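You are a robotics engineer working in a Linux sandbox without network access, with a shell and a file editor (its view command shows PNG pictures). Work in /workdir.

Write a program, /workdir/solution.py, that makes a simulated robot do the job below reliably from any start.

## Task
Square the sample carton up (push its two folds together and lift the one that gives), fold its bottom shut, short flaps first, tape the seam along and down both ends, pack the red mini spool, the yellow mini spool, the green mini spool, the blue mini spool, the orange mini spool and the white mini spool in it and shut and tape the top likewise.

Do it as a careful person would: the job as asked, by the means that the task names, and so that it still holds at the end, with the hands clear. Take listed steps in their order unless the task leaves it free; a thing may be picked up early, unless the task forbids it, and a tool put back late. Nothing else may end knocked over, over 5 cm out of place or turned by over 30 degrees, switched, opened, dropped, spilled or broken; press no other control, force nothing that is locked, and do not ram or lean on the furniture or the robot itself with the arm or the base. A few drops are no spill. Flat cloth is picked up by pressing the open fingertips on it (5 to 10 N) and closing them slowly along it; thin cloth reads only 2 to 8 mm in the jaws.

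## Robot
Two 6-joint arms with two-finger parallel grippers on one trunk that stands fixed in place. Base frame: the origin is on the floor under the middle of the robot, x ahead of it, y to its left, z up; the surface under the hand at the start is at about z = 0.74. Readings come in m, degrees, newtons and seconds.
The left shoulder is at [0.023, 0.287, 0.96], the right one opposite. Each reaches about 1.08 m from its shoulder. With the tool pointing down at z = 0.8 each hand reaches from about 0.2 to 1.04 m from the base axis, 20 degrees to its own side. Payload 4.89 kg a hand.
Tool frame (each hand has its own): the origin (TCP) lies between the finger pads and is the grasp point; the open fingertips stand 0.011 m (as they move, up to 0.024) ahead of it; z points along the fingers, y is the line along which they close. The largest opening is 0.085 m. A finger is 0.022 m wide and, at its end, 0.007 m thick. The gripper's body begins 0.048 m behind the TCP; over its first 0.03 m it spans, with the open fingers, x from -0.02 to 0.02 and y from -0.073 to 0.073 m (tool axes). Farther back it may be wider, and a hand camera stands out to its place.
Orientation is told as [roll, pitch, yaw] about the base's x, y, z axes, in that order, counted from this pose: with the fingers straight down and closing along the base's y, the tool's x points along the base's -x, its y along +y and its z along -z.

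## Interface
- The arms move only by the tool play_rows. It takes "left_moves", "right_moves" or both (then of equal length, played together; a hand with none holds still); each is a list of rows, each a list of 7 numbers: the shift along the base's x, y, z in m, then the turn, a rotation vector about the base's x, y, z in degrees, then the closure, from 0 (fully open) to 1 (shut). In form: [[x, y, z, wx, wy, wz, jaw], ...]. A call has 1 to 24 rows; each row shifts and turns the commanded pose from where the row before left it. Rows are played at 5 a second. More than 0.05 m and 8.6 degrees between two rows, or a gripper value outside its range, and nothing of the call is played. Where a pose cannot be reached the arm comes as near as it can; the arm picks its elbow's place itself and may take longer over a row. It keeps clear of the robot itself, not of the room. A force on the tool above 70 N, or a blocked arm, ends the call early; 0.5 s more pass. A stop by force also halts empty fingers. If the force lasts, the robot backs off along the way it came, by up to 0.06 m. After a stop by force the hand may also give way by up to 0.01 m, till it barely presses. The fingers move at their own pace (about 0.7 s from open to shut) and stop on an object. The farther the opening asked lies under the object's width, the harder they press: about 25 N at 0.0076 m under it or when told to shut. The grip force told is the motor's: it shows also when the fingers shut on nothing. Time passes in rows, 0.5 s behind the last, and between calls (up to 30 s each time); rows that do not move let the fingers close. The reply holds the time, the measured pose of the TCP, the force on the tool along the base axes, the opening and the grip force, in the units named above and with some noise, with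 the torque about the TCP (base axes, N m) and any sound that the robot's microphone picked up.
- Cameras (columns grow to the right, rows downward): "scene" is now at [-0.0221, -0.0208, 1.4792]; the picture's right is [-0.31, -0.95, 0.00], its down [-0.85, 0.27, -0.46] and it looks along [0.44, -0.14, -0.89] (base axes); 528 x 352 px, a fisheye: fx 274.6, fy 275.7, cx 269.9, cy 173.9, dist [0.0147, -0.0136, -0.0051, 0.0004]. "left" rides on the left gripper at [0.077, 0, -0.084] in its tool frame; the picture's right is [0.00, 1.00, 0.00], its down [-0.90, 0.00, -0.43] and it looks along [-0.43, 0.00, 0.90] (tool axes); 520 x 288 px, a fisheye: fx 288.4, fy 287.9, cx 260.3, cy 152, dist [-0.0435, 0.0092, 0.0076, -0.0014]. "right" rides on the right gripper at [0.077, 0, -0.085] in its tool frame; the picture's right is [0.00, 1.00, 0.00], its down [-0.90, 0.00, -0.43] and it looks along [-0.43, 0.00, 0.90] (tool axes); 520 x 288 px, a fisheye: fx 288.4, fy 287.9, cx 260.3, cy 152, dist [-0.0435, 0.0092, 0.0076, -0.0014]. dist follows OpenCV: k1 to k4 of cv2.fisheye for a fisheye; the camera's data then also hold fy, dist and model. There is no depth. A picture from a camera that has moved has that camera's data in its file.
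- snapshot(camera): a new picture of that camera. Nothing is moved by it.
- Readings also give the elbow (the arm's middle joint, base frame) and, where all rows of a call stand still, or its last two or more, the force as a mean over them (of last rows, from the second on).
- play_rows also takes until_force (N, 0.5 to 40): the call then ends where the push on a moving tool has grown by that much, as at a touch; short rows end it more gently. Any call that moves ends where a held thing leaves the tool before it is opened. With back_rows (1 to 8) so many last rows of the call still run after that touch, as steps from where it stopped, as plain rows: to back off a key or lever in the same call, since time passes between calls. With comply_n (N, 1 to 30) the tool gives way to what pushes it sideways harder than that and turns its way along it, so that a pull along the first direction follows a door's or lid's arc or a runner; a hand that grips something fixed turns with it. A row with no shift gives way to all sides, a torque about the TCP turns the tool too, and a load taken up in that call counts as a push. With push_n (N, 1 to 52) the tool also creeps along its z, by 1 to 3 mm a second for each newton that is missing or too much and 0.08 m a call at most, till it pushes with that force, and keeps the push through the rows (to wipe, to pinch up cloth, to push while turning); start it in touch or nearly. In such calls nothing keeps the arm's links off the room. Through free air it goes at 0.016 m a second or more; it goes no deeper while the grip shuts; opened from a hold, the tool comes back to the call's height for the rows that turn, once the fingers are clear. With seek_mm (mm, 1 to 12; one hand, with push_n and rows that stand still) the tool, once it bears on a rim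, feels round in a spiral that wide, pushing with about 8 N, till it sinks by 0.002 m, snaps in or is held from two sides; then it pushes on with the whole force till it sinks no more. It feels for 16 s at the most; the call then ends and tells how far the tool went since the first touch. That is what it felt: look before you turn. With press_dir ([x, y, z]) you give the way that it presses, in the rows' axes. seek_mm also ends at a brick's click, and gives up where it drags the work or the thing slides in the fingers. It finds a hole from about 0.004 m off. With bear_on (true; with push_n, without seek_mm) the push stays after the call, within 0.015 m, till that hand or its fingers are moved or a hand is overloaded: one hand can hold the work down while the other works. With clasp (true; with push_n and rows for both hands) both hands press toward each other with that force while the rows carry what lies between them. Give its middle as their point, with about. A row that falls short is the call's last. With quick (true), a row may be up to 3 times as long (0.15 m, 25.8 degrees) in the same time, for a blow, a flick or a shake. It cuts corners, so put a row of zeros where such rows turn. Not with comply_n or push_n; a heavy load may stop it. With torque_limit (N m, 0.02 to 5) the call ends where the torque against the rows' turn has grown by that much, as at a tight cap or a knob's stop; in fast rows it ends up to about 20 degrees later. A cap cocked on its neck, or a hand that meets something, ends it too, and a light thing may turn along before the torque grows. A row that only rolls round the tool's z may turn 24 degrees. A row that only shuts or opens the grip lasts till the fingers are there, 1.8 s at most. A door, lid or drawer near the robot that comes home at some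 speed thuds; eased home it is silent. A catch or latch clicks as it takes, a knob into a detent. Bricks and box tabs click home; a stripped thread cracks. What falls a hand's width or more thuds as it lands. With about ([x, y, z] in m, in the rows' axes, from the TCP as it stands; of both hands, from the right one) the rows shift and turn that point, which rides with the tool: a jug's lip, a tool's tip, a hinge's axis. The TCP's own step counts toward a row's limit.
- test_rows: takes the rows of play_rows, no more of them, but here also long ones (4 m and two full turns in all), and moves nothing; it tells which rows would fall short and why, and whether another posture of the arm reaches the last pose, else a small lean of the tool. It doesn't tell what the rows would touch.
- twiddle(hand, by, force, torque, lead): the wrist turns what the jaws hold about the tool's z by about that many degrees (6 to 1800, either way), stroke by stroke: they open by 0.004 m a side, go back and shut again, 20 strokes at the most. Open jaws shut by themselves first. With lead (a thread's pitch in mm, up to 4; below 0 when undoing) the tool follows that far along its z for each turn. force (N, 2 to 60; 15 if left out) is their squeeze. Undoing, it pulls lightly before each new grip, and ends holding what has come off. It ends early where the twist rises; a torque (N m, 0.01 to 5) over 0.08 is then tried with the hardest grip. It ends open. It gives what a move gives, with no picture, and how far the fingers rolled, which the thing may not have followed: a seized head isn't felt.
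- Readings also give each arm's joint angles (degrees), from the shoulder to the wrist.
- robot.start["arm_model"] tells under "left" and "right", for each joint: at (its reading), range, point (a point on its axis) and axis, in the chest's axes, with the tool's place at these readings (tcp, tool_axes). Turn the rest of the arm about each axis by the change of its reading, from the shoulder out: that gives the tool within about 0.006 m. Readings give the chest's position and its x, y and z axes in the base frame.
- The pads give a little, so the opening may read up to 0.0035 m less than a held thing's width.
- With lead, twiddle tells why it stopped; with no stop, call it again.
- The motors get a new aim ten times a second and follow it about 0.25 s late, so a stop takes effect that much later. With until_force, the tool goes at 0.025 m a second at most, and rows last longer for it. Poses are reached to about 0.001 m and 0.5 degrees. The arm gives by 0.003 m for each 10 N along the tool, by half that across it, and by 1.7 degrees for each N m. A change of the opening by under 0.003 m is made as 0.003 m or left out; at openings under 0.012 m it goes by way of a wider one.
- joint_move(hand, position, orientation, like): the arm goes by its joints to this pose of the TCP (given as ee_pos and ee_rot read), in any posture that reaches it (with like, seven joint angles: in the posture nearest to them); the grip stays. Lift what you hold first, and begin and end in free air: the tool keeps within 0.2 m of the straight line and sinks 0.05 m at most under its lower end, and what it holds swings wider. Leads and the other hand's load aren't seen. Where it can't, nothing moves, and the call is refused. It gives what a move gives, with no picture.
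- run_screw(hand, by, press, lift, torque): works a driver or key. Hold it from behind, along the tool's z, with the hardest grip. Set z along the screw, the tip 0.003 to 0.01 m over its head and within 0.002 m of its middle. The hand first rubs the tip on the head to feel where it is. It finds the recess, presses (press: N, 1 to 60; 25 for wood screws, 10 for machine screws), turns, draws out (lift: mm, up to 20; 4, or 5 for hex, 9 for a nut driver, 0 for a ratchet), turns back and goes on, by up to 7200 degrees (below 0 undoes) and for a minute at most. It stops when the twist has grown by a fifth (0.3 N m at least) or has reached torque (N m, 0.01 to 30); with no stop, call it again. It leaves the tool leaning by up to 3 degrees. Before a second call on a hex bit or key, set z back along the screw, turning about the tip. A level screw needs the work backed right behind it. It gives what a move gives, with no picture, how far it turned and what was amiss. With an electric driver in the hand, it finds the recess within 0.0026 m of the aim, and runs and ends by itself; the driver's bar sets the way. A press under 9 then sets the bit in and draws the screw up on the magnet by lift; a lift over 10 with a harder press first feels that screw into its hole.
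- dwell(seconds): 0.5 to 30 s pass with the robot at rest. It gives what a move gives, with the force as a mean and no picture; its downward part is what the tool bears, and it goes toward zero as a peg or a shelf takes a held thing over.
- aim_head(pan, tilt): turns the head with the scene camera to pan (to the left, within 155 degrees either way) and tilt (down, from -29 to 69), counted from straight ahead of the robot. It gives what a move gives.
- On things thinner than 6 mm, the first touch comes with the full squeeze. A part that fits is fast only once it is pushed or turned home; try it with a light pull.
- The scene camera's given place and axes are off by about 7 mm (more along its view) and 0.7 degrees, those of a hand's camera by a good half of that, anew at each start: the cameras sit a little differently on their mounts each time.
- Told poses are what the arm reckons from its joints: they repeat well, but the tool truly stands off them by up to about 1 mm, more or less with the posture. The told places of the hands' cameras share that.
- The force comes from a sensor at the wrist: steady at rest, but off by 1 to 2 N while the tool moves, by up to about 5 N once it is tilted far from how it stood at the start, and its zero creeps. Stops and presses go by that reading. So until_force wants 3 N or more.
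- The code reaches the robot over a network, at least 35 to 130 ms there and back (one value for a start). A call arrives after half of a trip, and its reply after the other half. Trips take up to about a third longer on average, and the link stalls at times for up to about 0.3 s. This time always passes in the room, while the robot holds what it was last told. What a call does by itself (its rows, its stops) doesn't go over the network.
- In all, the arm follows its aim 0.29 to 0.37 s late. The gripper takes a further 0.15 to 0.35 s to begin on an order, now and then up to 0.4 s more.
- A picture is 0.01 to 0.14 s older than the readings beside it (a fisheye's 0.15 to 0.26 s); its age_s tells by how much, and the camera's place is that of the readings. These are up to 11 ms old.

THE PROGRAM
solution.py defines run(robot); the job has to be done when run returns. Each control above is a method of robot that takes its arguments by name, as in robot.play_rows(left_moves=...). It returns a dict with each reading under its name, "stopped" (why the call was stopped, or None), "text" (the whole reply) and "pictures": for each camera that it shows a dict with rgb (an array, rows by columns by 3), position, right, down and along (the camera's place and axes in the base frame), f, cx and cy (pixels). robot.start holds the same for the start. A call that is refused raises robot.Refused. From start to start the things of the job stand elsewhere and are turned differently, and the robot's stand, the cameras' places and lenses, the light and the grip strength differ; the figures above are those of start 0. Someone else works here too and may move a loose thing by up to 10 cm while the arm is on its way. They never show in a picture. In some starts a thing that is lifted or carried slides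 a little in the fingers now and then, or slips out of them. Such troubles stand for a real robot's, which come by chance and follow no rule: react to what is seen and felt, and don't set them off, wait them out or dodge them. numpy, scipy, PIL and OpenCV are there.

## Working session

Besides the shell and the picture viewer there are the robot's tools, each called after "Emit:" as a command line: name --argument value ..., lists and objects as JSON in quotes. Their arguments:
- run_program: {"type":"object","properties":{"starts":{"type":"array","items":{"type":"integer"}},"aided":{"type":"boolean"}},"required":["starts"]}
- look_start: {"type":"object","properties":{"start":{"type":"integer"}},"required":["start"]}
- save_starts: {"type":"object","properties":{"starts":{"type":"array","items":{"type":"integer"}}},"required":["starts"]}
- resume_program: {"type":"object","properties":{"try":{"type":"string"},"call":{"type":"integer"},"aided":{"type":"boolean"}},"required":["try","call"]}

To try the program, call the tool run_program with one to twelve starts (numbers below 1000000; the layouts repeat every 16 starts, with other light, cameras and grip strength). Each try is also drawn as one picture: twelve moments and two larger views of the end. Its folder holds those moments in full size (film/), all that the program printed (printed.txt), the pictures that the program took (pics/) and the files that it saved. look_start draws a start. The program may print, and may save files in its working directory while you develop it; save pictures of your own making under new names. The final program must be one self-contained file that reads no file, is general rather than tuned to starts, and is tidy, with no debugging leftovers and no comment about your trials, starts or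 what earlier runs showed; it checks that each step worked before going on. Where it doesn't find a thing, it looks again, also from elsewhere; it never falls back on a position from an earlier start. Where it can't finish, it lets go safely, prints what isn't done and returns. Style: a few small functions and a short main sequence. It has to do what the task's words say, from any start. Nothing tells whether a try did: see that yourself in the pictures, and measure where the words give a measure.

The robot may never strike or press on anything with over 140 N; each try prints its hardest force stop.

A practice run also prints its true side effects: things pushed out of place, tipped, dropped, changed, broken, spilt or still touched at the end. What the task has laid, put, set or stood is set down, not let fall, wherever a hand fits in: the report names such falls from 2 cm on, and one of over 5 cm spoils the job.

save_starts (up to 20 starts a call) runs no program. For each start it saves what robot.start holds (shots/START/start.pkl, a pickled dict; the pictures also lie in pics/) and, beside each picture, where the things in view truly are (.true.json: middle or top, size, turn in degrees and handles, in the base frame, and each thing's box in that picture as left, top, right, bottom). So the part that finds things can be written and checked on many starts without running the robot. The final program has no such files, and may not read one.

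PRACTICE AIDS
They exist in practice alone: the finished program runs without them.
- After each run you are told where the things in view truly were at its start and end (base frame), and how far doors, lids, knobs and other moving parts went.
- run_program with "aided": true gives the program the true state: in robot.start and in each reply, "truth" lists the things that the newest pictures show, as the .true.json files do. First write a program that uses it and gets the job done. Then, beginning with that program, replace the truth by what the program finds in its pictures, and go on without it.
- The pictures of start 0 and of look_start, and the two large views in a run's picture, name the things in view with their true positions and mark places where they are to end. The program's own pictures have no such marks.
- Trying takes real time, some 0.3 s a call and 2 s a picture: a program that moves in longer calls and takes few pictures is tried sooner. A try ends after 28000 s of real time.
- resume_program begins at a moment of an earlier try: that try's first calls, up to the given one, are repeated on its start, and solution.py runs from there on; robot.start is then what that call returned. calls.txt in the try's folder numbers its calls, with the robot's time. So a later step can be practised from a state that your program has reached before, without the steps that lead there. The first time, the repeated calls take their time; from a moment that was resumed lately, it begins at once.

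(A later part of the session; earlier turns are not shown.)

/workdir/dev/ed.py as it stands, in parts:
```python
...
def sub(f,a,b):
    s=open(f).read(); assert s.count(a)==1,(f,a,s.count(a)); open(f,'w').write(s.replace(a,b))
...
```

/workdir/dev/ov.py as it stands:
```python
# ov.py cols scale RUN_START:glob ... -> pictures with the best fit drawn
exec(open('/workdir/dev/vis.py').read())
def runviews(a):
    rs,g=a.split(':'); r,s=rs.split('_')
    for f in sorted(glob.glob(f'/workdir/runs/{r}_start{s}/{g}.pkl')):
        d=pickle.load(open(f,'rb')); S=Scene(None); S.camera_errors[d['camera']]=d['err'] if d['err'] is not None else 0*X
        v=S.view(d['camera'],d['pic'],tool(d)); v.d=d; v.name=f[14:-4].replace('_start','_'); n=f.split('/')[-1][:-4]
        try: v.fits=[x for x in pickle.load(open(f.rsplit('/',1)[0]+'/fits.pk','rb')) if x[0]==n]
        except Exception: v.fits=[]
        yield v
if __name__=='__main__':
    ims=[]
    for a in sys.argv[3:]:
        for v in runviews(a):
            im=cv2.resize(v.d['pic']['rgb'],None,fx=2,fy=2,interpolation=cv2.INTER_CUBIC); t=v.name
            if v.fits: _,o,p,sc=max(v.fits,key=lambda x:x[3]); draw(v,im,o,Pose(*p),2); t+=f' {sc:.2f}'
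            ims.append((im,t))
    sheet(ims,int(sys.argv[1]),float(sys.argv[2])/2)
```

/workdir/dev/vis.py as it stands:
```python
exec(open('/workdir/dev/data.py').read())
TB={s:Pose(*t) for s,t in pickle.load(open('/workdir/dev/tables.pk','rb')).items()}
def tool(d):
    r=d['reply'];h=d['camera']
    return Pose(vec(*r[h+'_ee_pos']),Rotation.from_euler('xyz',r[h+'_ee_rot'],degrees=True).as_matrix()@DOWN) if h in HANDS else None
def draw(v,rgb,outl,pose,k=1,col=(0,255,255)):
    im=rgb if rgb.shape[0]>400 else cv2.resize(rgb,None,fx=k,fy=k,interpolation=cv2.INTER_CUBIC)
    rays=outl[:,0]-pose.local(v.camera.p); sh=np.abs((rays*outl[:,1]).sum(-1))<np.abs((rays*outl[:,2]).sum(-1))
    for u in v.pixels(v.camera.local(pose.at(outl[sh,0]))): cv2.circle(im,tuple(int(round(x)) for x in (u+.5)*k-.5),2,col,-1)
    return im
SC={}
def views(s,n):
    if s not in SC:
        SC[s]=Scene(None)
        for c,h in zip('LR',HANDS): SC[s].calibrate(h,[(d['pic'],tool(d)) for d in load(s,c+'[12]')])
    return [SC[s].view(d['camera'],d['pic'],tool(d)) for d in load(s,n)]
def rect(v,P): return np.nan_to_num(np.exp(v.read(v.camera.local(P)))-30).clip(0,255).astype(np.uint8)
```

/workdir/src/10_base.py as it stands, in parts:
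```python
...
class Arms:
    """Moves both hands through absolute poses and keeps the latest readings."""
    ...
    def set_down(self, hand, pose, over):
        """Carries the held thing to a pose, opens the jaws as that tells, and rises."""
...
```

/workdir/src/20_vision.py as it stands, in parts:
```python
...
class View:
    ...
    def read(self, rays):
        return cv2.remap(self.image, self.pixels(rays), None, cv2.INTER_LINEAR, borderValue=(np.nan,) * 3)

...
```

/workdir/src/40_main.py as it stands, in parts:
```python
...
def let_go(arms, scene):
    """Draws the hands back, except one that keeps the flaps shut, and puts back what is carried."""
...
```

```bash
cd /workdir && cat src/30_steps.py
```

```text
# ---------------------------------------------------------------- squaring and turning the carton

def side_hand(side, tilt, lean):
    """Axes of a hand at the +y (side 1) or -y side: camera outward, tilted out, leant toward -x."""
    return turn(Y, -lean) @ turn(X, -side * tilt) @ turn(Z, -side * 90) @ DOWN


def at_folds(flat, left_angle, right_angle, bite, right_tilt=None):
    """Both hands in the folds, when these stand at such angles round the crease on the table."""
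    crease = vec(0, -LENGTH, 0.0035)
    left = crease + turn(X, left_angle) @ Y * 2 * LENGTH
    right = crease - turn(X, -right_angle) @ Y * 2 * WIDTH
    inward = unit(right - left) * bite
    left_tilt = np.interp(left_angle, [0, 3, 15], [6, 17, 40])
    right_tilt = right_tilt or np.interp(right_angle, [30, 60, 75], [10, 28, 42])
    R = turn(X, -left_tilt) @ side_hand(1, 0, 30)
    return (flat.carry(tip_at(left + inward + R[:, 2] * 0.0045, R, 0, -0.011, -0.0065)),
            flat.carry(tip_at(right - inward, side_hand(-1, right_tilt, 0), 0.06, -0.011)))


def open_tube(arms, flat, angle):
    """Pushes the folds together, lifts the right one and bends on past square, for it springs back."""
    def lead(stations, step):
        arms.go(*zip(*(at_folds(flat, *station) for station in stations)), step=step, spin=5)

    angle, gap = (2, 0.012) if angle < 10 else (angle - 6, 0.025)
    left, right = at_folds(flat, 0, angle, -gap)
    arms.travel(left=left.shift(Z * 0.06), right=right.shift(Z * 0.06), over=0.98)
    arms.rebase(*HANDS)
    arms.go(left, right, step=0.012)
    if angle == 2:
        lead([(0, 2, 0), (0, 1.4, 0.018)], 0.003)
        lead([(0, 6, 0.018)], 0.002)
    lead([(0, b, bite) for b, bite in ((8, 0.015), (12, 0.009), (16, 0.006), (20, 0.005), (32, 0.002))
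          if b >= angle] or [(0, angle, 0.002)], 0.005)
    rise = [(0, b, 0.002) for b in range(35, 61, 5) if b > angle]
    over = [(a, 60 + a / 3.6, 0.002) for a in range(3, 55, 3)]
    lead(rise + over, 0.012)
    arms.wait(30)                     # the creases set while they are held
    back = [(a, b, 0.002, 42) for a, b in ((45, 81), (36, 84), (24, 86), (15, 85), (8, 82), (3, 79), (2, 74))]
    lead(back + [(2, 68, -0.01, 42), (3, 62, -0.02, 42)], 0.01)


def quarter_turn(arms, start, end, half_gap, depth, below):
    """Clasps the carton between both hands and tips it away from the robot by a right angle.

    start and end are frames at its middle with y from hand to hand; depth and below are its
    extents from there along +x and -z at the start."""
    def hands(frame, lean, gap):
        return [frame.carry(tip_at(side * gap * Y, side_hand(side, 48, lean), OPEN, -0.011))
                for side in (1, -1)]

    tight, loose = half_gap - 0.0025, half_gap + 0.025
    left, right = hands(start, 52, loose)
    arms.travel(left=left, right=right, over=start.p[2] + 0.17)
    unloaded = arms.force("left") - arms.force("right")
    arms.go(*hands(start, 52, tight), step=0.005)
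    if (arms.force("left") - arms.force("right") - unloaded) @ start.R[:, 1] < 5:
        raise Trouble("the hands did not get hold of the carton")
    path = []
    for angle in range(0, 91, 5):
        lift = TABLE + 0.02 + vec(depth, 0, below) @ turn(Y, angle)[:, 2]
        path.append(hands(blend(start, end, angle / 90).height(lift), 52 - angle, tight))
    arms.go(*zip(*path), step=0.012)
    arms.go(*zip(hands(end, -38, tight), hands(end, -38, loose)), step=0.005)
    arms.go(*hands(end.shift(Z * 0.08), 0, loose))


def slide_by_flap(arms, box, target):
    """Slides the open carton to another place and heading by one of its upright long flaps."""
    grasp = Pose(vec(-WIDTH - CARD / 2, 0, RIM - 0.008), turn(Z, -90) @ DOWN, 0.05)
    arms.travel(right=box.carry(grasp), over=box.p[2] + RIM + 0.05)
    if not 0.002 < arms.grip("right", 0) < 0.007:
        raise Trouble("the hand missed the flap")
    path = [blend(box, target, t) for t in np.linspace(0, 1, 13)[1:]]
    arms.go(right=[frame.carry(grasp.jaws(0)) for frame in path], step=0.015, spin=5)
    arms.grip("right", 0.04)
    arms.shift("right", Z * 0.06)


# ---------------------------------------------------------------- folding the flaps

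def on_flap(crease, out, angle, radius, R, opening, finger=0, clear=0.0):
    """Fingertips on the outside of a flap that is folded in from upright by an angle."""
    swing = turn(np.cross(out, Z), angle)
    normal = swing @ out
    return tip_on(crease + swing @ Z * radius + normal * (CARD + clear), normal, R, opening, finger)


FOLDING = {"left": side_hand(1, 40, 0), "right": turn(Y, -15) @ turn(Z, 180) @ DOWN}


def fold_short_flaps(arms, box):
    """Folds both short flaps against each other; the open right hand ends up holding both."""
    def left(angle, clear=0.0):
        radius = np.interp(angle, [0, 45, 90], [0.073, 0.066, 0.045])
        return box.carry(on_flap(vec(0, LENGTH, SHORT_CREASE), Y, angle, radius,
                                 FOLDING["left"], 0, clear=clear))

    def right(angle, clear=0.0):
        radius = np.interp(angle, [0, 45, 90], [0.073, 0.07, 0.074])
        return box.carry(on_flap(vec(0, -LENGTH, SHORT_CREASE), -Y, angle, radius,
                                 FOLDING["right"], OPEN, 1, clear))

    arms.travel(left=left(0, 0.025), right=right(0, 0.025), over=box.p[2] + RIM + 0.05)
    late = range(54, 95, 10)
    angles = [(a, a) for a in range(0, 46, 9)] + [(a, 45) for a in late] + [(94, a) for a in late]
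    arms.go([left(a) for a, _ in angles], [right(a) for _, a in angles], step=0.012)


def fold_long_flaps(arms, box):
    """Folds the long flaps over the held short ones; the open left hand ends up holding both.

    A push on one flap would shove the light carton away, so the left hand pinches its flap and
    turns it about the crease, which also anchors the carton while the right hand folds the other."""
    def pinch(angle, opening=0.0, back=0.0):
        swing = turn(Y, -angle)
        place = vec(WIDTH, LENGTH - 0.01 + back, LONG_CREASE) + swing @ vec(CARD / 2, 0, 0.068)
        return box.carry(Pose(place, side_hand(1, 62, angle), opening))

    def left(angle, clear=0.0):
        radius = np.interp(angle, [20, 90], [0.065, 0.039])
        return box.carry(on_flap(vec(WIDTH, 0.07, LONG_CREASE), X, angle, radius,
                                 FOLDING["left"], OPEN, 1, clear))

    def right(angle, clear=0.0):
        crease = vec(-WIDTH, np.interp(angle, [40, 90], [0, -0.04]), LONG_CREASE)
        radius = np.interp(angle, [0, 50, 90], [0.074, 0.06, 0.055])
        return box.carry(on_flap(crease, -X, angle, radius, FOLDING["right"], OPEN, clear=clear))

    along = box.R[:, 1]
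    away = arms.goal["left"].shift(along * 0.06 + Z * 0.03).jaws(0.04)
    arms.go(left=[away, pinch(0, 0.04, 0.05), pinch(0, 0.04)])
    if not 0.002 < arms.grip("left", 0) < 0.007:
        raise Trouble("the hand missed the long flap")
    arms.go(left=[pinch(a) for a in range(5, 61, 5)], step=0.008)
    arms.go(right=[arms.goal["right"].shift(Z * 0.12), right(0, 0.02).shift(Z * 0.045), right(0, 0.02)])
    arms.go(right=[right(a) for a in range(0, 91, 10)] + [right(90, -0.007)], step=0.01)
    arms.go(left=[pinch(a) for a in range(55, 29, -5)])
    arms.grip("left", 0.02)
    arms.go(left=[pinch(30, 0.02, 0.05), left(15, 0.01).shift(along * 0.085), left(15, 0.01)], step=0.02)
    unloaded = arms.force("left")
    arms.go(left=[left(a) for a in range(20, 91, 10)] + [left(90, -0.014)], step=0.012)
    arms.shift("right", Z * 0.1)
    arms.press("left", -Z, 22, 0.012, unloaded)
    arms.on_lid = True


# ---------------------------------------------------------------- taping

GUN_GRASP = Pose(vec(0.046, 0, 0), turn(Y, -44) @ turn(Z, 180) @ DOWN, 0.0)
GUN_CORNERS = vec(*[(x, y, z) for z in (-0.028, 0.028) for x, y in
                    ((-0.06, 0), (0.11, 0.08), (0.175, 0.065), (0.247, -0.025), (0.24, -0.044))])
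HANDLE_END, GUN_LENGTH = X * -0.035, 0.282      # a grasp there leaves the gun free to swivel
TAIL = 0.08                           # how far the roller runs down each end


def grip_handle(arms, grasp):
    arms.rebase("right")
    arms.go(right=[grasp.shift(Z * 0.05), grasp], step=0.015)
    if not 0.017 < arms.grip("right", 0) < 0.027:
        raise Trouble("the hand missed the gun's handle")


def fetch_gun_back(arms, scene, stray, overturned):
    """Lifts the stray gun by the handle's end till it hangs, and lays it down right at its place of rest."""
    def hand(gun, side, lean):
        return gun.carry(Pose(HANDLE_END, turn(Y, -lean) @ turn(Z, side) @ DOWN, 0.0))

    for lean, side in ((0, 0), (0, 180), (25, 180), (-25, 0), (25, 0), (45, 180), (-45, 0)):
        grasp = hand(stray, side, lean).jaws(0.07)
        if room_round(scene, "right", grasp) > 0:
            break
    else:
        raise Trouble("the gun lies out of reach")
    arms.travel(right=grasp.shift(Z * HOVER))
    grip_handle(arms, grasp)
    hanging = TABLE + GUN_LENGTH + 0.012
    arms.go(right=[within_reach("right", hand(stray, side, lean * (1 - t)).shift(Z * GUN_LENGTH * t))
                   for t in np.linspace(0.1, 1, 10)], step=0.02)
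    side += 180 * overturned
    nose = scene.gun_rest.shift(scene.gun_rest.R[:, 0] * 0.1)
    upright = within_reach("right", hand(nose, side, 0).height(hanging))
    beside = apart(scene.carton.p, grasp.p, upright.p) > 0.25
    arms.travel(right=upright, over=hanging if beside else scene.clear_height + GUN_LENGTH - 0.04)
    arms.go(right=hand(nose, side, 55)._replace(p=upright.p), spin=5)
    arms.press("right", -Z, 3, 0.12)
    top, flat = arms.goal["right"], hand(scene.gun_rest, side, 28).shift(scene.gun_rest.R[:, 0] * -0.06)
    arms.go(right=[blend(top, flat, t).height(flat.p[2] + (top.p - flat.p)[2] * np.sqrt(1 - t ** 1.5))
                   for t in np.sin(np.linspace(0.1, np.pi / 2, 15))], step=0.012)
    arms.grip("right", 0.05)
    arms.shift("right", Z * 0.07)


def take_gun(arms, scene):
    gun = scene.gun
    for _ in range(6):
        arms.travel(right=gun.carry(GUN_GRASP).jaws(OPEN).shift(Z * 0.1), over=scene.clear_height)
        expected, gun = gun, scene.gun_under_hand(gun)
        if gun is None:
            gun, overturned = scene.find_gun()
            if overturned or rows_needed(gun, scene.gun_rest, 0.15, 25) > 1:
                fetch_gun_back(arms, scene, gun, overturned)
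                gun = scene.gun_rest
        elif apart(gun.p, expected.p) < 0.02:
            scene.gun, grasp = gun, gun.carry(GUN_GRASP).jaws(0.05)
            grip_handle(arms, grasp)
            arms.held = Load("right", grasp, GUN_GRASP.local(GUN_CORNERS))
            arms.shift("right", Z * 0.05, step=0.015)
            return
    raise Trouble("the hand did not get hold of the gun")


def return_gun(arms, scene, place, grasp=GUN_GRASP):
    arms.set_down("right", place.carry(grasp).jaws(0.05), scene.clear_height - 0.02)
    scene.gun = place


def steady_carton(arms, box):
    """The left hand holds the carton down beside the seam."""
    aside = box.carry(tip_on(vec(0.06, 0.01, LID), Z, turn(Z, -65) @ side_hand(1, 45, 0), 0.04))
    arms.on_lid = False
    arms.travel(left=aside.shift(Z * 0.025), over=aside.p[2] + 0.025)
    unloaded = arms.force("left")
    arms.go(left=aside.shift(Z * -0.011), step=0.006)
    arms.press("left", -Z, 22, 0.02, unloaded)


def tape_seam(arms, scene):
    """Rolls one strip up the far end, along the seam and down the near end, and cuts it."""
    def roller(along, up, slope):
        """The tool pose with the roller's axis there and the handle at this slope."""
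        R = turn(X, slope) @ np.column_stack([-Y, Z, -X])
        return box.carry(Pose(vec(0, along, up) - R @ ROLLER, R).carry(grasp))

    def lay(*stations, step):
        arms.sounds = ""
        arms.go(right=[roller(*station) for station in stations], step=step)
        if "rip" not in arms.sounds:
            raise Trouble("no tape came off the roll")

    box, grasp = scene.carton, GUN_GRASP
    along = box.R[:, 1]
    end, top = LENGTH + CARD + ROLLER_RADIUS, LID + ROLLER_RADIUS
    if not arms.on_lid:
        steady_carton(arms, box)
    ready = roller(-end - 0.04, LID - TAIL + 0.03, 100)
    arms.travel(right=ready.shift(vec(-0.05, -0.23, TABLE + LID - box.p[2])), over=TABLE + 0.04)
    arms.go(right=ready)              # the gun was swung round well clear of the carton
    arms.rebase("right")
    grasp, unloaded = scene.gun_in_hand(grasp), arms.force("right")
    arms.go(right=roller(-end - 0.009, LID - TAIL, 100), step=0.01)
    box = box.shift(along * (arms.press("right", along, 3.5, 0.033, unloaded) - 0.015))
    lay((-end + 0.008, LID, 100), (-end + 0.009, top - 0.002, 97), (-end + 0.017, top - 0.001, 94),
        (-end + 0.025, top - 0.004, 90), step=0.004)
    lay((-0.07, top - 0.004, 82), step=0.005)
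    grasp = scene.gun_in_hand(grasp)
    if arms.on_lid:
        steady_carton(arms, box)
    lay((0.03, top - 0.0045, 68), (end - 0.016, top - 0.006, 47), step=0.008)
    grasp = scene.gun_in_hand(grasp)
    arms.go(right=[roller(end - 0.005, top - 0.007, 41), roller(end + 0.001, LID, 35),
                   roller(end + 0.001, LID - 0.006, 32)], step=0.005)
    wall = end - 0.001 - arms.press("right", -along, 3.5, 0.018, unloaded)
    lay((wall, LID - TAIL, 32), step=0.005)
    arms.go(right=[roller(end + 0.02, LID - TAIL + 0.02, 40), roller(end + 0.07, top + 0.04, 65)])
    if "snap" not in arms.sounds.split("rip")[-1]:
        raise Trouble("the tape was not cut")
    arms.shift("left", Z * 0.06)
    return grasp


# ---------------------------------------------------------------- handling the spools

SPOOL_GRIP, HOVER = 0.027, 0.075      # heights of the TCP over a spool's foot, and over the grasp
SPOOL_SQUEEZE, SPOOL_RELEASE, SPOOL_APPROACH = 0.045, 0.062, 0.074
PACKING_LEAN = 15
# Balls that enclose a hand, as their middles in the tool's frame and their radii.
HAND_BALLS = vec(*[(0, side * y, z, radius) for side in (1, -1) for y, z, radius in
                   ((0.04, 0.003, 0.012), (0.045, -0.022, 0.015), (0.052, -0.06, 0.024))],
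                 (0, 0, -0.1, 0.047), (0, 0, -0.17, 0.05), (0, 0, -HAND, 0.06), (0.08, 0, -0.092, 0.028))


def spool_grasp(place, heading, lean, foot=TABLE):
    """A hand round an upright spool, with its wrist leant back from the heading."""
    return Pose(vec(*place[:2], foot + SPOOL_GRIP), turn(Z, heading) @ turn(Y, -lean) @ DOWN, SPOOL_APPROACH)


def room_round(scene, hand, grasp, colour=None):
    """How far a hand stays from all but what it takes; -1 where the arm doesn't reach."""
    if not reaches(hand, grasp, grasp.shift(Z * HOVER)):
        return -1
    balls = np.vstack([grasp.at(HAND_BALLS[:, :3]), forearm_end(hand, grasp)])
    spools = [np.maximum(apart(balls, top) - SPOOL_RADIUS, balls[:, 2] - top[2])
              for other, top in scene.spools.items() if other != colour]
    _, beside, above = scene.table.local(balls).T
    furniture = np.maximum(0.012 - beside, above - 0.14)       # it may stand higher than the table
    gaps = np.min([scene.carton_gap(balls), furniture, *spools], axis=0)
    return (gaps - np.append(HAND_BALLS[:, 3], 0.055)).min()


def choose_hold(scene, colour, places, hands=("left",), leans=(PACKING_LEAN,)):
    """The hand, heading and lean that suit a spool at all these places, or None."""
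    for lean in leans:
        for hand in hands:
            room = {heading: min(room_round(scene, hand, spool_grasp(place, heading, lean), colour)
                                 for place in places) for heading in range(-180, 180, 10)}
            roomy = [heading for heading in room if room[heading] > 0.003]
            if roomy:       # with room to spare, the wrist stays on the robot's side of the spool
                return hand, max(roomy, key=lambda heading: min(room[heading], 0.012)
                                 + 0.01 * np.sign(lean) * np.cos(np.radians(heading))), lean
    return None


def take_spool(arms, scene, colour, hand, heading, lean):
    place = scene.spools.pop(colour)
    arms.park(*set(HANDS) - {hand})
    arms.travel(**{hand: spool_grasp(place, heading, lean).shift(Z * HOVER).jaws(OPEN)}, over=scene.clear_height)
    place = scene.spool_under(hand, place)
    if place is None:
        raise Trouble(f"the {colour} spool is not where it was")
    grasp = spool_grasp(place, heading, lean)
    arms.rebase(hand)
    arms.go(**{hand: [grasp.shift(Z * 0.045), grasp]}, step=0.012)
    if abs(arms.grip(hand, SPOOL_SQUEEZE) - 2 * SPOOL_RADIUS) > 0.006:
        raise Trouble(f"the hand missed the {colour} spool")
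    arms.held = Load(hand, grasp)


def in_the_way(scene, places):
    """Whether spools at these places would meet the carton, or the hands that work on it."""
    work, flat = scene.work, scene.carton
    lanes = [(scene.carton.p, scene.packing.p, 0.2)]
    if scene.form is not UPRIGHT:
        lanes += [(scene.carton.p, work.p, 0.215), (work.at((0.02, 0, 0)), work.at((0.01, 0.235, 0)), 0.085)]
    if scene.form in TUBES:
        lanes += [(flat.at((-0.1, 0.14, 0)), flat.at((-0.02, 0.14, 0)), 0.078)]
    return np.any([apart(places, start, end) < width for start, end, width in lanes], axis=0)


def set_spool_aside(arms, scene, colour):
    """Moves a spool to the nearest free place from which the left hand can pack it."""
    place = scene.spools[colour]
    spots = scene.table.at(vec(0.195, -0.205, SPOOL_HEIGHT) + lattice((15, 16, 0)) * 0.01)
    crowded = [apart(spots, top) < 0.078 for other, top in scene.spools.items() if other != colour]
    unsafe = [in_the_way(scene, spots + error) for error in circle(4) * 0.008]
    spots = spots[~np.any(crowded + unsafe, axis=0)]
    for spot in sorted(spots, key=lambda spot: apart(spot, place)):
        hold = choose_hold(scene, colour, [spot, spot + X * 0.008]) and choose_hold(
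            scene, colour, [place, spot], HANDS, (PACKING_LEAN, 25, -25, -35, -45))
        if hold:
            take_spool(arms, scene, colour, *hold)
            arms.set_down(hold[0], spool_grasp(spot, *hold[1:]), scene.clear_height)
            scene.spools[colour] = spot
            return
    raise Trouble(f"there is no way to move the {colour} spool")


def put_in_slot(arms, scene):
    """Sets the held spool down in the lowest slot, with the camera toward the carton's middle."""
    box, slot = scene.carton, min(scene.slots, key=lambda slot: slot[2])
    heading = box.heading + np.degrees(np.arctan2(0.9 * np.sign(slot[1] or -1), np.sign(slot[0])))
    floor = TABLE + CARD * (2 if slot[1] else 1) + slot[2]
    end = spool_grasp(box.at(slot), heading, PACKING_LEAN, floor).jaws(SPOOL_SQUEEZE)
    entry = end.shift(box.R @ slot * (-0.3, -0.3, 0) + Z * 0.055)
    way_in = [entry.height(scene.clear_height), entry, end.shift(Z * 0.048)]
    arms.travel(left=way_in[0], over=scene.clear_height)
    arms.rebase("left")
    arms.go(left=way_in, step=0.02)
    arms.go(left=end, step=0.008)
    if slot[2] > SPOOL_HEIGHT:
        arms.press("left", -Z, 4, slot[2] + 0.01)
    arms.release("left", SPOOL_RELEASE)
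    slot[2] += SPOOL_HEIGHT
    arms.go(left=[pose.jaws(SPOOL_RELEASE) for pose in way_in[::-1]], step=0.02)
```

```bash
cd /workdir && cat src/40_main.py; cat dev/stub.py; cat dev/t6.py; cat dev/t7.py; cat dev/build; cat dev/ed.py
```

```text
# ---------------------------------------------------------------- the job's steps

def look_round(arms, scene):
    """Finds the things and chooses where the carton is turned over and where it is packed."""
    scene.find_everything()
    x = np.clip(scene.table.at((0.11, -0.5, 0))[0], 0.66, 0.77)
    y = np.clip(scene.carton.p[1] - 0.06, -0.24, -0.06)
    shoulder = MIRROR["left"] @ SHOULDER
    scene.work = level((x, y), TABLE, -45 * y)
    scene.packing = level((x, max(y, shoulder[1] - np.sqrt(0.86 ** 2 - (x - shoulder[0]) ** 2))), TABLE)
    lacking = scene.carton.local(scene.gun.at(HUB))[1] + LENGTH + 2 * WIDTH + 0.1
    scene.gun_home, scene.gun_rest = scene.gun, scene.gun.shift(-Y * (lacking + 0.03) * (lacking > 0))


def make_room(arms, scene):
    """Sets the spools and the gun aside, as far as they are in the way."""
    for colour in COLOURS:
        place = scene.spool(colour)
        if in_the_way(scene, place) or not choose_hold(scene, colour, [place], leans=(PACKING_LEAN, 25)):
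            set_spool_aside(arms, scene, colour)
    if apart(scene.gun.p, scene.gun_rest.p) > 0.02:
        take_gun(arms, scene)
        return_gun(arms, scene, scene.gun_rest)


def square_up(arms, scene):
    def angle():
        return TUBES.get(scene.find_carton(), 90)

    if angle() < 70:
        open_tube(arms, scene.carton, TUBES[scene.form])
        if angle() < 70:
            raise Trouble("the carton is not square")


def tip_over(arms, scene, form, heading=0):
    """Tips the carton into its next form, which has this heading at the place of work."""
    if scene.form in TUBES:
        middle = scene.carton.at((scene.form.low + scene.form.high) / 2)
        clasp = scene.carton._replace(p=middle), LENGTH + CARD, RIM, WIDTH + CARD
    elif scene.form is UPTURNED:
        clasp = scene.carton.spin(-90), WIDTH + CARD, LENGTH + CARD, RIM
    else:
        clasp = scene.carton, WIDTH + CARD, LID, LENGTH + CARD
    scene.expect(form, scene.work.spin(heading))
    quarter_turn(arms, clasp[0], scene.work.shift(Z * form.height), *clasp[1:])
    if scene.find_carton() is not form:
        raise Trouble("the carton did not turn over")


def bring_to(arms, scene, place):
    """Gets the open carton to a place, with its seam turned as folding and taping need it."""
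    def there():
        return apart(scene.carton.p, place.p) < 0.03 and abs(scene.carton.heading - HEADING) < 6

    if not there():
        target = level(place.p, scene.carton.p[2], HEADING)
        scene.expect(scene.form, target)
        slide_by_flap(arms, scene.carton, target)
        scene.find_carton()
        if not there():
            raise Trouble("the carton did not follow the hand")


def stand_up(arms, scene):
    square_up(arms, scene)
    if scene.form in TUBES:
        tip_over(arms, scene, OPEN_ENDED)


def fold_shut(arms, scene):
    shut, place = (UPTURNED, scene.work) if scene.find_carton() is OPEN_ENDED else (SHUT, scene.packing)
    bring_to(arms, scene, place)
    fold_short_flaps(arms, scene.carton)
    fold_long_flaps(arms, scene.carton)
    scene.form = shut


def tape(arms, scene):
    shut = scene.find_carton()
    take_gun(arms, scene)
    grasp = tape_seam(arms, scene)
    arms.park("left")
    return_gun(arms, scene, scene.gun_home if shut is SHUT else scene.gun_rest, grasp)
    scene.find_carton()
    scene.check_tape()


def turn_upright(arms, scene):
    if scene.find_carton() is UPTURNED:
        tip_over(arms, scene, ON_END)
    if scene.form is ON_END:
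        tip_over(arms, scene, UPRIGHT, 90)


def pack(arms, scene, colour):
    scene.find_carton()
    bring_to(arms, scene, scene.packing)
    covered = scene.new_in_carton()
    if covered is None:
        if not choose_hold(scene, colour, [scene.spool(colour)]):
            set_spool_aside(arms, scene, colour)
        take_spool(arms, scene, colour, *choose_hold(scene, colour, [scene.spool(colour)]))
        put_in_slot(arms, scene)
        scene.find_carton()
        if scene.new_in_carton() is None:
            raise Trouble(f"the {colour} spool is not in the carton")
    else:                                 # it has slipped from the fingers into the carton
        for slot in scene.slots:
            if np.sum(apart(covered, slot) < 0.034) > 25:
                slot[2] += 2 * SPOOL_RADIUS
    scene.packed.append(colour)


STEPS = {"find the things": look_round, "make room": make_room,
         "square the carton up": square_up, "stand it bottom up": stand_up,
         "fold the bottom shut": fold_shut, "tape the bottom": tape, "turn it upright": turn_upright,
         **{f"pack the {colour} spool": partial(pack, colour=colour) for colour in COLOURS},
         "fold the top shut": fold_shut, "tape the top": tape}


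def let_go(arms, scene):
    """Draws the hands back, except one that keeps the flaps shut, and puts back what is carried."""
    carrier, taken_at = arms.held or (None, None)
    free = [hand for hand in HANDS[arms.on_lid:] if hand != carrier]
    for hand in free:
        arms.rebase(hand)
        arms.grip(hand, np.clip(arms.measured(hand).opening + 0.008, 0.03, OPEN))
        back = arms.goal[hand].shift(arms.goal[hand].R[:, 2] * -0.05)
        arms.go(**{hand: within_reach(hand, back)}, step=0.015)
    arms.park(*free)
    if carrier:
        arms.check_hold()
        arms.set_down(carrier, taken_at, scene.clear_height + 0.18)


def attempt(step, arms, scene, tries):
    """Whether a step worked within so many tries."""
    for _ in range(tries):
        try:
            step(arms, scene)
            return True
        except (Trouble, arms.robot.Refused) as trouble:
            print("Trouble:", trouble)
            if step is not let_go:
                attempt(let_go, arms, scene, 2)
    return False


def run(robot):
    arms = Arms(robot)
    scene = Scene(arms)
    to_do = list(STEPS)
    while to_do and attempt(STEPS[to_do[0]], arms, scene, 4):
        to_do.pop(0)
    if to_do:
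        arms.on_lid = False
        attempt(let_go, arms, scene, 2)
        print("Not done:", "; ".join(to_do))

# ======== dev only
import pickle, glob, sys
np.set_printoptions(precision=4, suppress=True, linewidth=200)
_log = open('log.txt', 'w')
def log(*a): print(*a, file=_log, flush=True)
def _short(n): return ''.join(w[0] if w not in('back','bottom') else {'back':'K','bottom':'b'}[w] for w in n.replace('sample carton ','').split())
def tr(t):
    o=[]; T={x['name']:x for x in t or []}
    for x in sorted(t or [],key=lambda x:x['name'][::-1]):
        if 'now' in x:
            if _short(x['name']) not in('Kw','rw') and abs(x['now'])>1.5: o.append(f"{_short(x['name'])}={x['now']:.0f}")
        elif x['name'] in('sample carton','red tape gun'): o.append(f"{x['name'][-3:]}{x.get('handles',[x['centre']])[0] if 'gun' in x['name'] else x['centre']} y{x['yaw']:.0f} t{x['tilt']}")
        elif x['name']=='mini spool' and x['tilt']>5: o.append(f"SPOOL{x['centre']} t{x['tilt']}")
    if 'sample carton' in T and 'sample carton back wall' in T: o.append(f"mid{(vec(*T['sample carton']['centre'])+T['sample carton back wall']['centre'])/2}")
    return ' '.join(o)
_go, _play, _fit = Arms.go, Arms.play, fit
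HIST = {}; COUNT = [0]; CUR = {}; FITS = []
FORMS = [*TUBES, OPEN_ENDED, UPTURNED, UPRIGHT, SHUT, ON_END]
def _plain(v): return ('P', *v) if isinstance(v, Pose) else ('F', FORMS.index(v)) if isinstance(v, Form) else {k: _plain(x) for k, x in v.items()} if isinstance(v, dict) else [_plain(x) for x in v] if isinstance(v, (list, tuple)) else v
def _rich(v): return (Pose(*v[1:]) if v[0] == 'P' else FORMS[v[1]]) if isinstance(v, tuple) else {k: _rich(x) for k, x in v.items()} if isinstance(v, dict) else [_rich(x) for x in v] if isinstance(v, list) else v
def _save(s):
    HIST[s.reply['clock']] = _plain([{k: v for k, v in vars(o).items() if k not in ('arms', 'robot', 'reply', 'carton_view')} for o in (s, CUR['scene'])]); pickle.dump(HIST, open('state.pk', 'wb'))
def go(s, left=None, right=None, **k):
    n = len(s.sounds); f = sys._getframe(1); via = ''
    while f.f_code.co_name in ('go', 'shift', 'grip', 'travel', 'press', 'park', 'stay_near', 'release'): via = f.f_code.co_name; f = f.f_back
    try: _go(s, left, right, **k)
    finally:
        o = f"{s.reply['clock']:.1f} {f.f_code.co_name[:9]}.{via[:2]}"
        for h, p in zip(HANDS, (left, right)):
            if p is not None: m = s.measured(h); o += f" {h[0]}{np.round(m.p*1000).astype(int)} e{np.round((m.p-s.goal[h].p)*1000).astype(int)} F{np.round(s.force(h)).astype(int)} o{m.opening*1000:.0f}"
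        log(re.sub(r'\[ +', '[', re.sub(' +', ' ', o)), s.sounds[n:]); _save(s)
def play(s, rows):
    try: return _play(s, rows)
    finally:
        if s.reply['stopped']: log('  ! stopped', s.reply['clock'], s.reply['stopped'])
        if 'thud' in s.reply['text']: log('  ! thud', s.reply['clock'])
def picture(s, camera, name=None):
    r = s.robot.snapshot(camera=camera); p = r['pictures'][camera]; s.truth = r.get('truth'); COUNT[0] += 1; f = sys._getframe(1)
    while f.f_code.co_name in ('view', 'look_at'): f = f.f_back
    name = CUR['pic'] = name or f"p{COUNT[0]:03d}_{f.f_code.co_name}"
    log('  #', name, tr(s.truth)); pickle.dump({'pic': p, 'truth': s.truth, 'camera': camera, 'err': CUR['scene'].camera_errors.get(camera), 'reply': {k: v for k, v in s.reply.items() if k != 'pictures'}}, open(name + '.pkl', 'wb')); return p
def fit(views, outline, pose, *a, **k):
    p, sc = _fit(views, outline, pose, *a, **k); nm = next((TUBES.get(f, 'box') for f in FORMS if f.outlines[0] is outline), '')
    FITS.append((CUR['pic'], outline, tuple(p), sc)); pickle.dump(FITS, open('fits.pk', 'wb'))
    log(f'    fit {nm} {p.p} h{p.heading:.1f} d{np.round(pose.local(p.p)*1000).astype(int)}{turn_between(np.eye(3), pose.R.T @ p.R).round(1)} s{sc:.2f}'); return p, sc
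_wait = Arms.wait
def wait(s, t): _wait(s, t); _save(s)
Arms.go, Arms.picture, Arms.play, Arms.wait = go, picture, play, wait
def resumed(robot, src=''):
    a = Arms(robot); s = CUR['scene'] = Scene(a)
    if a.reply['clock'] > 0:
        for f in sorted(glob.glob(f'/workdir/runs/{src}*/state.pk'))[::-1]:
            try: d = pickle.load(open(f, 'rb'))
            except Exception: continue
            k = min(d, key=lambda k: abs(k - a.reply['clock'])); A, S = _rich(d[k])
            if abs(k - a.reply['clock']) < .11 and np.linalg.norm(A['told']['right'].p - a.told['right'].p) < .03:
                vars(a).update(A); vars(s).update(S); a.held = a.held and Load(*a.held); log('state from', f); break
    return a, s
def _logged(name, step):
    def f(a, s):
        CUR['scene'] = s; _save(a); log('##', name, a.reply['clock'])
        try: return step(a, s)
        except Exception as e: log('  !!', a.reply['clock'], repr(e)); raise
    return f
for _n in STEPS: STEPS[_n] = _logged(_n, STEPS[_n])
def inspect(a, s):
    a.park('right')
    for hand, hd in (('left', -20), ('right', 135)):
        try: s.look_at(hand, s.carton.at((0, .05 if hand == 'left' else -.05, .03)), .33, hd, range(35, 0, -5)); a.park(hand)
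        except Trouble as e: log('inspect', e)
_run = run
def run(robot):
    import traceback
    try: test(robot)
    except Exception: log(traceback.format_exc()); print('EXC')
def test(robot): _run(robot)

def test(robot):
    a, s = resumed(robot); rng = np.random.default_rng(int(a.picture('scene')['rgb'].sum()))
    for name in list(STEPS)[:5 * (not a.on_lid)]:
        if not attempt(STEPS[name], a, s, 3): return
    s.find_carton(); box = s.carton
    R = turn(X, 100) @ np.column_stack([-Y, Z, -X]); ready = box.carry(Pose(vec(0, -.1756, LID - .05) - R @ ROLLER, R).carry(GUN_GRASP))
    def dropping(a, s):
        take_gun(a, s); n = [int(rng.integers(6, 36))]; log('## drop at', n); pl = Arms.play
        def play(self, rows):
            k = n[0]; n[0] -= len(rows)
            if k >= len(rows): return pl(self, rows)
            a.held = None; pl(self, rows[:k] + [{**r, 'right': r['right'].jaws(.03)} for r in rows[k:k + 2]]); a.goal = dict(a.told); raise StopIteration
        Arms.play = play
        try:
            a.travel(right=ready.shift(vec(-0.05, -0.23, TABLE + LID - box.p[2])), over=TABLE + 0.04); a.go(right=[ready] * 12)
        except StopIteration: let_go(a, s)
        finally: Arms.play = pl
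    for k in range(4):
        if not attempt(dropping, a, s, 1): return
    attempt(STEPS['tape the bottom'], a, s, 2)
#!/bin/bash
cd /workdir; if [ -z "$1" ]; then cat src/*.py > solution.py; else cat src/*.py dev/stub.py dev/$1.py > solution.py; fi; python3 -m py_compile solution.py
B,V,S,M=['/workdir/src/'+n for n in('10_base.py','20_vision.py','30_steps.py','40_main.py')]
def sub(f,a,b):
    s=open(f).read(); assert s.count(a)==1,(f,a,s.count(a)); open(f,'w').write(s.replace(a,b))
def span(f,a,b,new):
    s=open(f).read(); i=s.index(a); j=s.index(b,i+1); open(f,'w').write(s[:i]+new+s[j:])
```

```bash
cd /workdir && python3 - <<'E'
exec(open('dev/ed.py').read())
sub(M,'''    carrier, taken_at = arms.held or (None, None)
''','''    carrier = arms.held and arms.held.hand
''')
sub(M,"arms.set_down(carrier, taken_at, scene.clear_height + 0.18)","arms.set_down(carrier, arms.held.taken_at, scene.clear_height)")
sub('dev/t7.py',"except StopIteration: let_go(a, s)","except StopIteration: Arms.play = pl; let_go(a, s)")
E
dev/build t7; for s in 8 4 1; do tail -2 runs/044_start$s/calls.txt | cut -c1-150; tail -12 runs/044_start$s/log.txt | cut -c1-160| head -3; done
```

```text
73 240.7 s play_rows
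74 244.3 s play_rows
224.8 take_gun.tr r[693 -661 869] e[2 1 0] F[0 -1 -1] o85 
  # p015_gun_under_hand lw=92 ton[0.628, -0.321, 0.876] y-35 t90 gun[0.647, -0.663, 0.769] y5 t0 Kbf=90 lbf=90 fbf=90 mid[ 0.6755 -0.2485  0.876 ]
    fit  [ 0.6458 -0.6636  0.769 ] h4.4 d[0 1 0][ 0.   0.  -0.2] s0.66
83 247.8 s play_rows
84 250.8 s play_rows
231.4 take_gun.tr r[642 -610 869] e[-1 1 0] F[2 1 -2] o85 
  # p016_gun_under_hand lw=92 ton[0.634, -0.316, 0.876] y-34 t90 gun[0.597, -0.613, 0.769] y5 t0 Kbf=90 lbf=90 fbf=90 Ktf=2 mid[ 0.68   -0.2425  0.876 ]
    fit  [ 0.5964 -0.6135  0.769 ] h5.0 d[0 3 0][ 0.   0.  -0.5] s0.65
101 295.6 s play_rows
102 300.1 s play_rows
278.2 take_gun.tr r[795 -569 871] e[2 1 2] F[0 -3 1] o85 
  # p018_gun_under_hand lw=92 ton[0.708, -0.286, 0.876] y-35 t90 gun[0.749, -0.568, 0.769] y-4 t0 Kbf=90 lbf=90 fbf=90 mid[ 0.7555 -0.2135  0.876 ]
    fit  [ 0.7464 -0.5672  0.769 ] h-4.0 d[-1 -1  0][ 0.   0.  -0.3] s0.66
```

Emit:
resume_program --try "044_start8" --call 74 --aided true

```text
start 8: the program ran to its end; ended at 309 s after 20 calls; force stops 0; side effects: sample carton back bottom is still touched; sample carton front bottom is still touched; picture: runs/045_start8/film.png
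truly, at the start (base frame, m): sample carton middle [0.725, -0.215, 0.742], turned -90.0 degrees; mini spool middle [0.602, 0.102, 0.759], turned 5.0 degrees; sample carton inside top [0.68, -0.215, 0.828], turned -90.0 degrees; mini spool middle [0.677, 0.169, 0.759], turned 82.0 degrees; mini spool middle [0.834, 0.042, 0.759], turned -109.0 degrees; mini spool middle [0.819, 0.137, 0.759], turned 52.0 degrees; mini spool middle [0.919, -0.021, 0.759], turned -143.0 degrees; mini spool middle [0.903, 0.124, 0.759], turned -7.0 degrees; sample carton left bottom flap middle [0.635, -0.18, 0.749], turned to 0.0 degrees (shut 90.0, open 0.0); sample carton front bottom flap middle [0.631, -0.215, 0.742], turned to 0.0 degrees (shut 90.0, open 0.0); sample carton left wall middle [0.725, -0.18, 0.749], turned to 2.0 degrees (shut 90.0, open 0.0); sample carton back bottom flap middle [0.631, -0.385, 0.752], turned to 0.0 degrees (shut 90.0, open 0.0); sample carton back wall middle [0.725, -0.385, 0.752], turned to 178.0 degrees (shut 90.0, open 0.0); sample carton left top flap middle [0.815, -0.18, 0.749], turned to 0.0 degrees (shut 90.0, open 0.0); sample carton front top flap middle [0.819, -0.215, 0.742], turned to 0.0 degrees (shut 90.0, open 0.0); sample carton back top flap middle [0.819, -0.385, 0.752], turned to 0.0 degrees (shut 90.0, open 0.0)
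truly, at the end (base frame, m): sample carton middle [0.628, -0.321, 0.876], turned -35.0 degrees; mini spool middle [0.602, 0.102, 0.759], turned 5.0 degrees; sample carton inside top [0.678, -0.25, 0.921], turned -35.0 degrees; mini spool middle [0.677, 0.169, 0.759], turned 82.0 degrees; mini spool middle [0.834, 0.042, 0.759], turned -109.0 degrees; mini spool middle [0.819, 0.137, 0.759], turned 52.0 degrees; mini spool middle [0.919, -0.021, 0.759], turned -143.0 degrees; mini spool middle [0.903, 0.124, 0.759], turned -7.0 degrees; sample carton left bottom flap middle [0.612, -0.202, 0.923], turned to 90.0 degrees (shut 90.0, open 0.0); sample carton left wall middle [0.576, -0.178, 0.876], turned to 91.8 degrees (shut 90.0, open 0.0); sample carton back bottom flap middle [0.699, -0.211, 0.927], turned to 90.3 degrees (shut 90.0, open 0.0); sample carton front bottom flap middle [0.653, -0.286, 0.927], turned to 90.3 degrees (shut 90.0, open 0.0); sample carton back wall middle [0.723, -0.176, 0.876], turned to 88.2 degrees (shut 90.0, open 0.0); sample carton right bottom flap middle [0.739, -0.295, 0.923], turned to 90.0 degrees (shut 90.0, open 0.0); sample carton left top flap middle [0.576, -0.178, 0.786], turned to 0.0 degrees (shut 90.0, open 0.0); sample carton front top flap middle [0.628, -0.322, 0.783], turned to -0.8 degrees (shut 90.0, open 0.0)
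truly, parts that move: sample carton left bottom flap turns from 90 (shut) to 0 (open) degrees: 0 at the start, 0 to 90 on the way, 90 at the end; sample carton front bottom flap turns from 90 (shut) to 0 (open) degrees: 0 at the start, -1.5 to 90.3 on the way, 90.3 at the end; sample carton left wall turns from 90 (shut) to 0 (open) degrees: 2 at the start, 2 to 132.2 on the way, 91.8 at the end; sample carton back bottom flap turns from 90 (shut) to 0 (open) degrees: 0 at the start, -0.5 to 90.3 on the way, 90.3 at the end; sample carton back wall turns from 90 (shut) to 0 (open) degrees: 178 at the start, 47.8 to 178 on the way, 88.2 at the end; sample carton left top flap turns from 90 (shut) to 0 (open) degrees: 0 at the start, 0 to 0 on the way, 0 at the end; sample carton front top flap turns from 90 (shut) to 0 (open) degrees: 0 at the start, -0.8 to 0.9 on the way, -0.8 at the end; sample carton back top flap turns from 90 (shut) to 0 (open) degrees: 0 at the start, 0 to 2.1 on the way, 2.1 at the end
Trouble: the gun was not found
```

```bash
cd /workdir && cut -c1-190 runs/045_start8/log.txt; ls runs/045_start8; python3 dev/ov.py 2 1.5 '045_8:p00[4-9]*'
```

```text
state from /workdir/runs/044_start8/state.pk
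  # p001_test lw=92 ton[0.628, -0.321, 0.876] y-35 t90 Kbf=90 lbf=90 fbf=90 Ktf=2 mid[ 0.6755 -0.2485  0.876 ]
248.3 look_at.st r[675 -422 1146] e[0 1 1] F[1 -1 -1] o85 
  # p002_find_carton lw=92 ton[0.628, -0.321, 0.876] y-35 t90 Kbf=90 lbf=90 rbf=90 fbf=90 mid[ 0.6755 -0.2485  0.876 ]
    fit box [ 0.6776 -0.2493  0.876 ] h53.9 d[ 0 -4  0][0. 0. 1.] s0.39
258.2 take_gun.tr r[692 -660 870] e[1 0 1] F[0 -1 -2] o85 
  # p003_gun_under_hand lw=92 ton[0.628, -0.321, 0.876] y-35 t90 gun[0.775, -0.64, 0.908] y97 t90 Kbf=90 lbf=90 fbf=90 mid[ 0.6755 -0.2485  0.876 ]
    fit  [ 0.6857 -0.5763  0.769 ] h-13.1 d[46 84  0][  0.    0.  -17.5] s0.23
266.8 look_at.st r[607 -620 1197] e[-1 0 0] F[0 0 -1] o85 
  # p004_find_gun lw=92 ton[0.628, -0.321, 0.876] y-35 t90 Kbf=90 lbf=90 rbf=90 fbf=90 mid[ 0.6755 -0.2485  0.876 ]
    fit  [ 0.8565 -0.6503  0.769 ] h125.9 d[128 -30   0][  0.    0.  125.9] s0.27
    fit  [ 0.8797 -0.6683  0.769 ] h-61.5 d[151 -48   0][  0.    0.  -61.5] s0.20
275.7 look_at.st r[747 -602 1076] e[0 0 0] F[0 0 0] o85 
  # p005_find_gun lw=92 ton[0.628, -0.321, 0.876] y-35 t90 Kbf=90 lbf=90 rbf=90 fbf=90 mid[ 0.6755 -0.2485  0.876 ]
    fit  [ 0.8283 -0.6853  0.769 ] h-67.2 d[  7 -84   0][  0.    0.  -67.2] s0.26
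    fit  [ 0.858  -0.6813  0.769 ] h-60.9 d[ 37 -80   0][  0.    0.  -60.9] s0.22
281.1 look_at.st r[822 -522 1184] e[0 0 0] F[0 0 -1] o85 
  # p006_find_gun lw=92 ton[0.628, -0.321, 0.876] y-35 t90 Kbf=90 lbf=90 rbf=90 fbf=90 mid[ 0.6755 -0.2485  0.876 ]
    fit  [ 0.7762 -0.6792  0.769 ] h96.9 d[-203 -158    0][ 0.   0.  96.9] s0.28
    fit  [ 0.7827 -0.6727  0.769 ] h120.9 d[-196 -151    0][  0.    0.  120.9] s0.20
290.7 look_at.st r[694 -620 1076] e[0 0 0] F[0 0 0] o85 
  # p007_find_gun lw=92 ton[0.628, -0.321, 0.876] y-35 t90 Kbf=90 lbf=90 rbf=90 fbf=90 mid[ 0.6755 -0.2485  0.876 ]
    fit  [ 0.9006 -0.6844  0.769 ] h124.3 d[132 -65   0][  0.    0.  124.3] s0.27
    fit  [ 0.8915 -0.6691  0.769 ] h-51.1 d[123 -49   0][  0.    0.  -51.1] s0.23
295.9 look_at.st r[802 -358 1184] e[1 0 0] F[0 -1 -1] o85 
  # p008_find_gun lw=92 ton[0.628, -0.321, 0.876] y-35 t90 Kbf=90 lbf=90 rbf=90 fbf=90 mid[ 0.6755 -0.2485  0.876 ]
    fit  [ 1.0884 -0.1473  0.769 ] h88.0 d[208  74   0][ 0.  0. 88.] s0.16
    fit  [0.8604 0.151  0.769 ] h83.1 d[-20 372   0][ 0.   0.  83.1] s0.16
303.7 let_go.gr r[802 -358 1184] e[0 0 0] F[0 -1 -1] o85 
305.3 let_go. r[800 -361 1234] e[0 0 0] F[0 0 -1] o85 
309.1 let_go.pa r[500 -450 1080] e[0 0 0] F[0 0 0] o85 
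calls.txt
film
film.png
fits.pk
log.txt
p001_test.pkl
p002_find_carton.pkl
p003_gun_under_hand.pkl
p004_find_gun.pkl
p005_find_gun.pkl
p006_find_gun.pkl
p007_find_gun.pkl
p008_find_gun.pkl
pics
printed.txt
solution.py
state.pk
```

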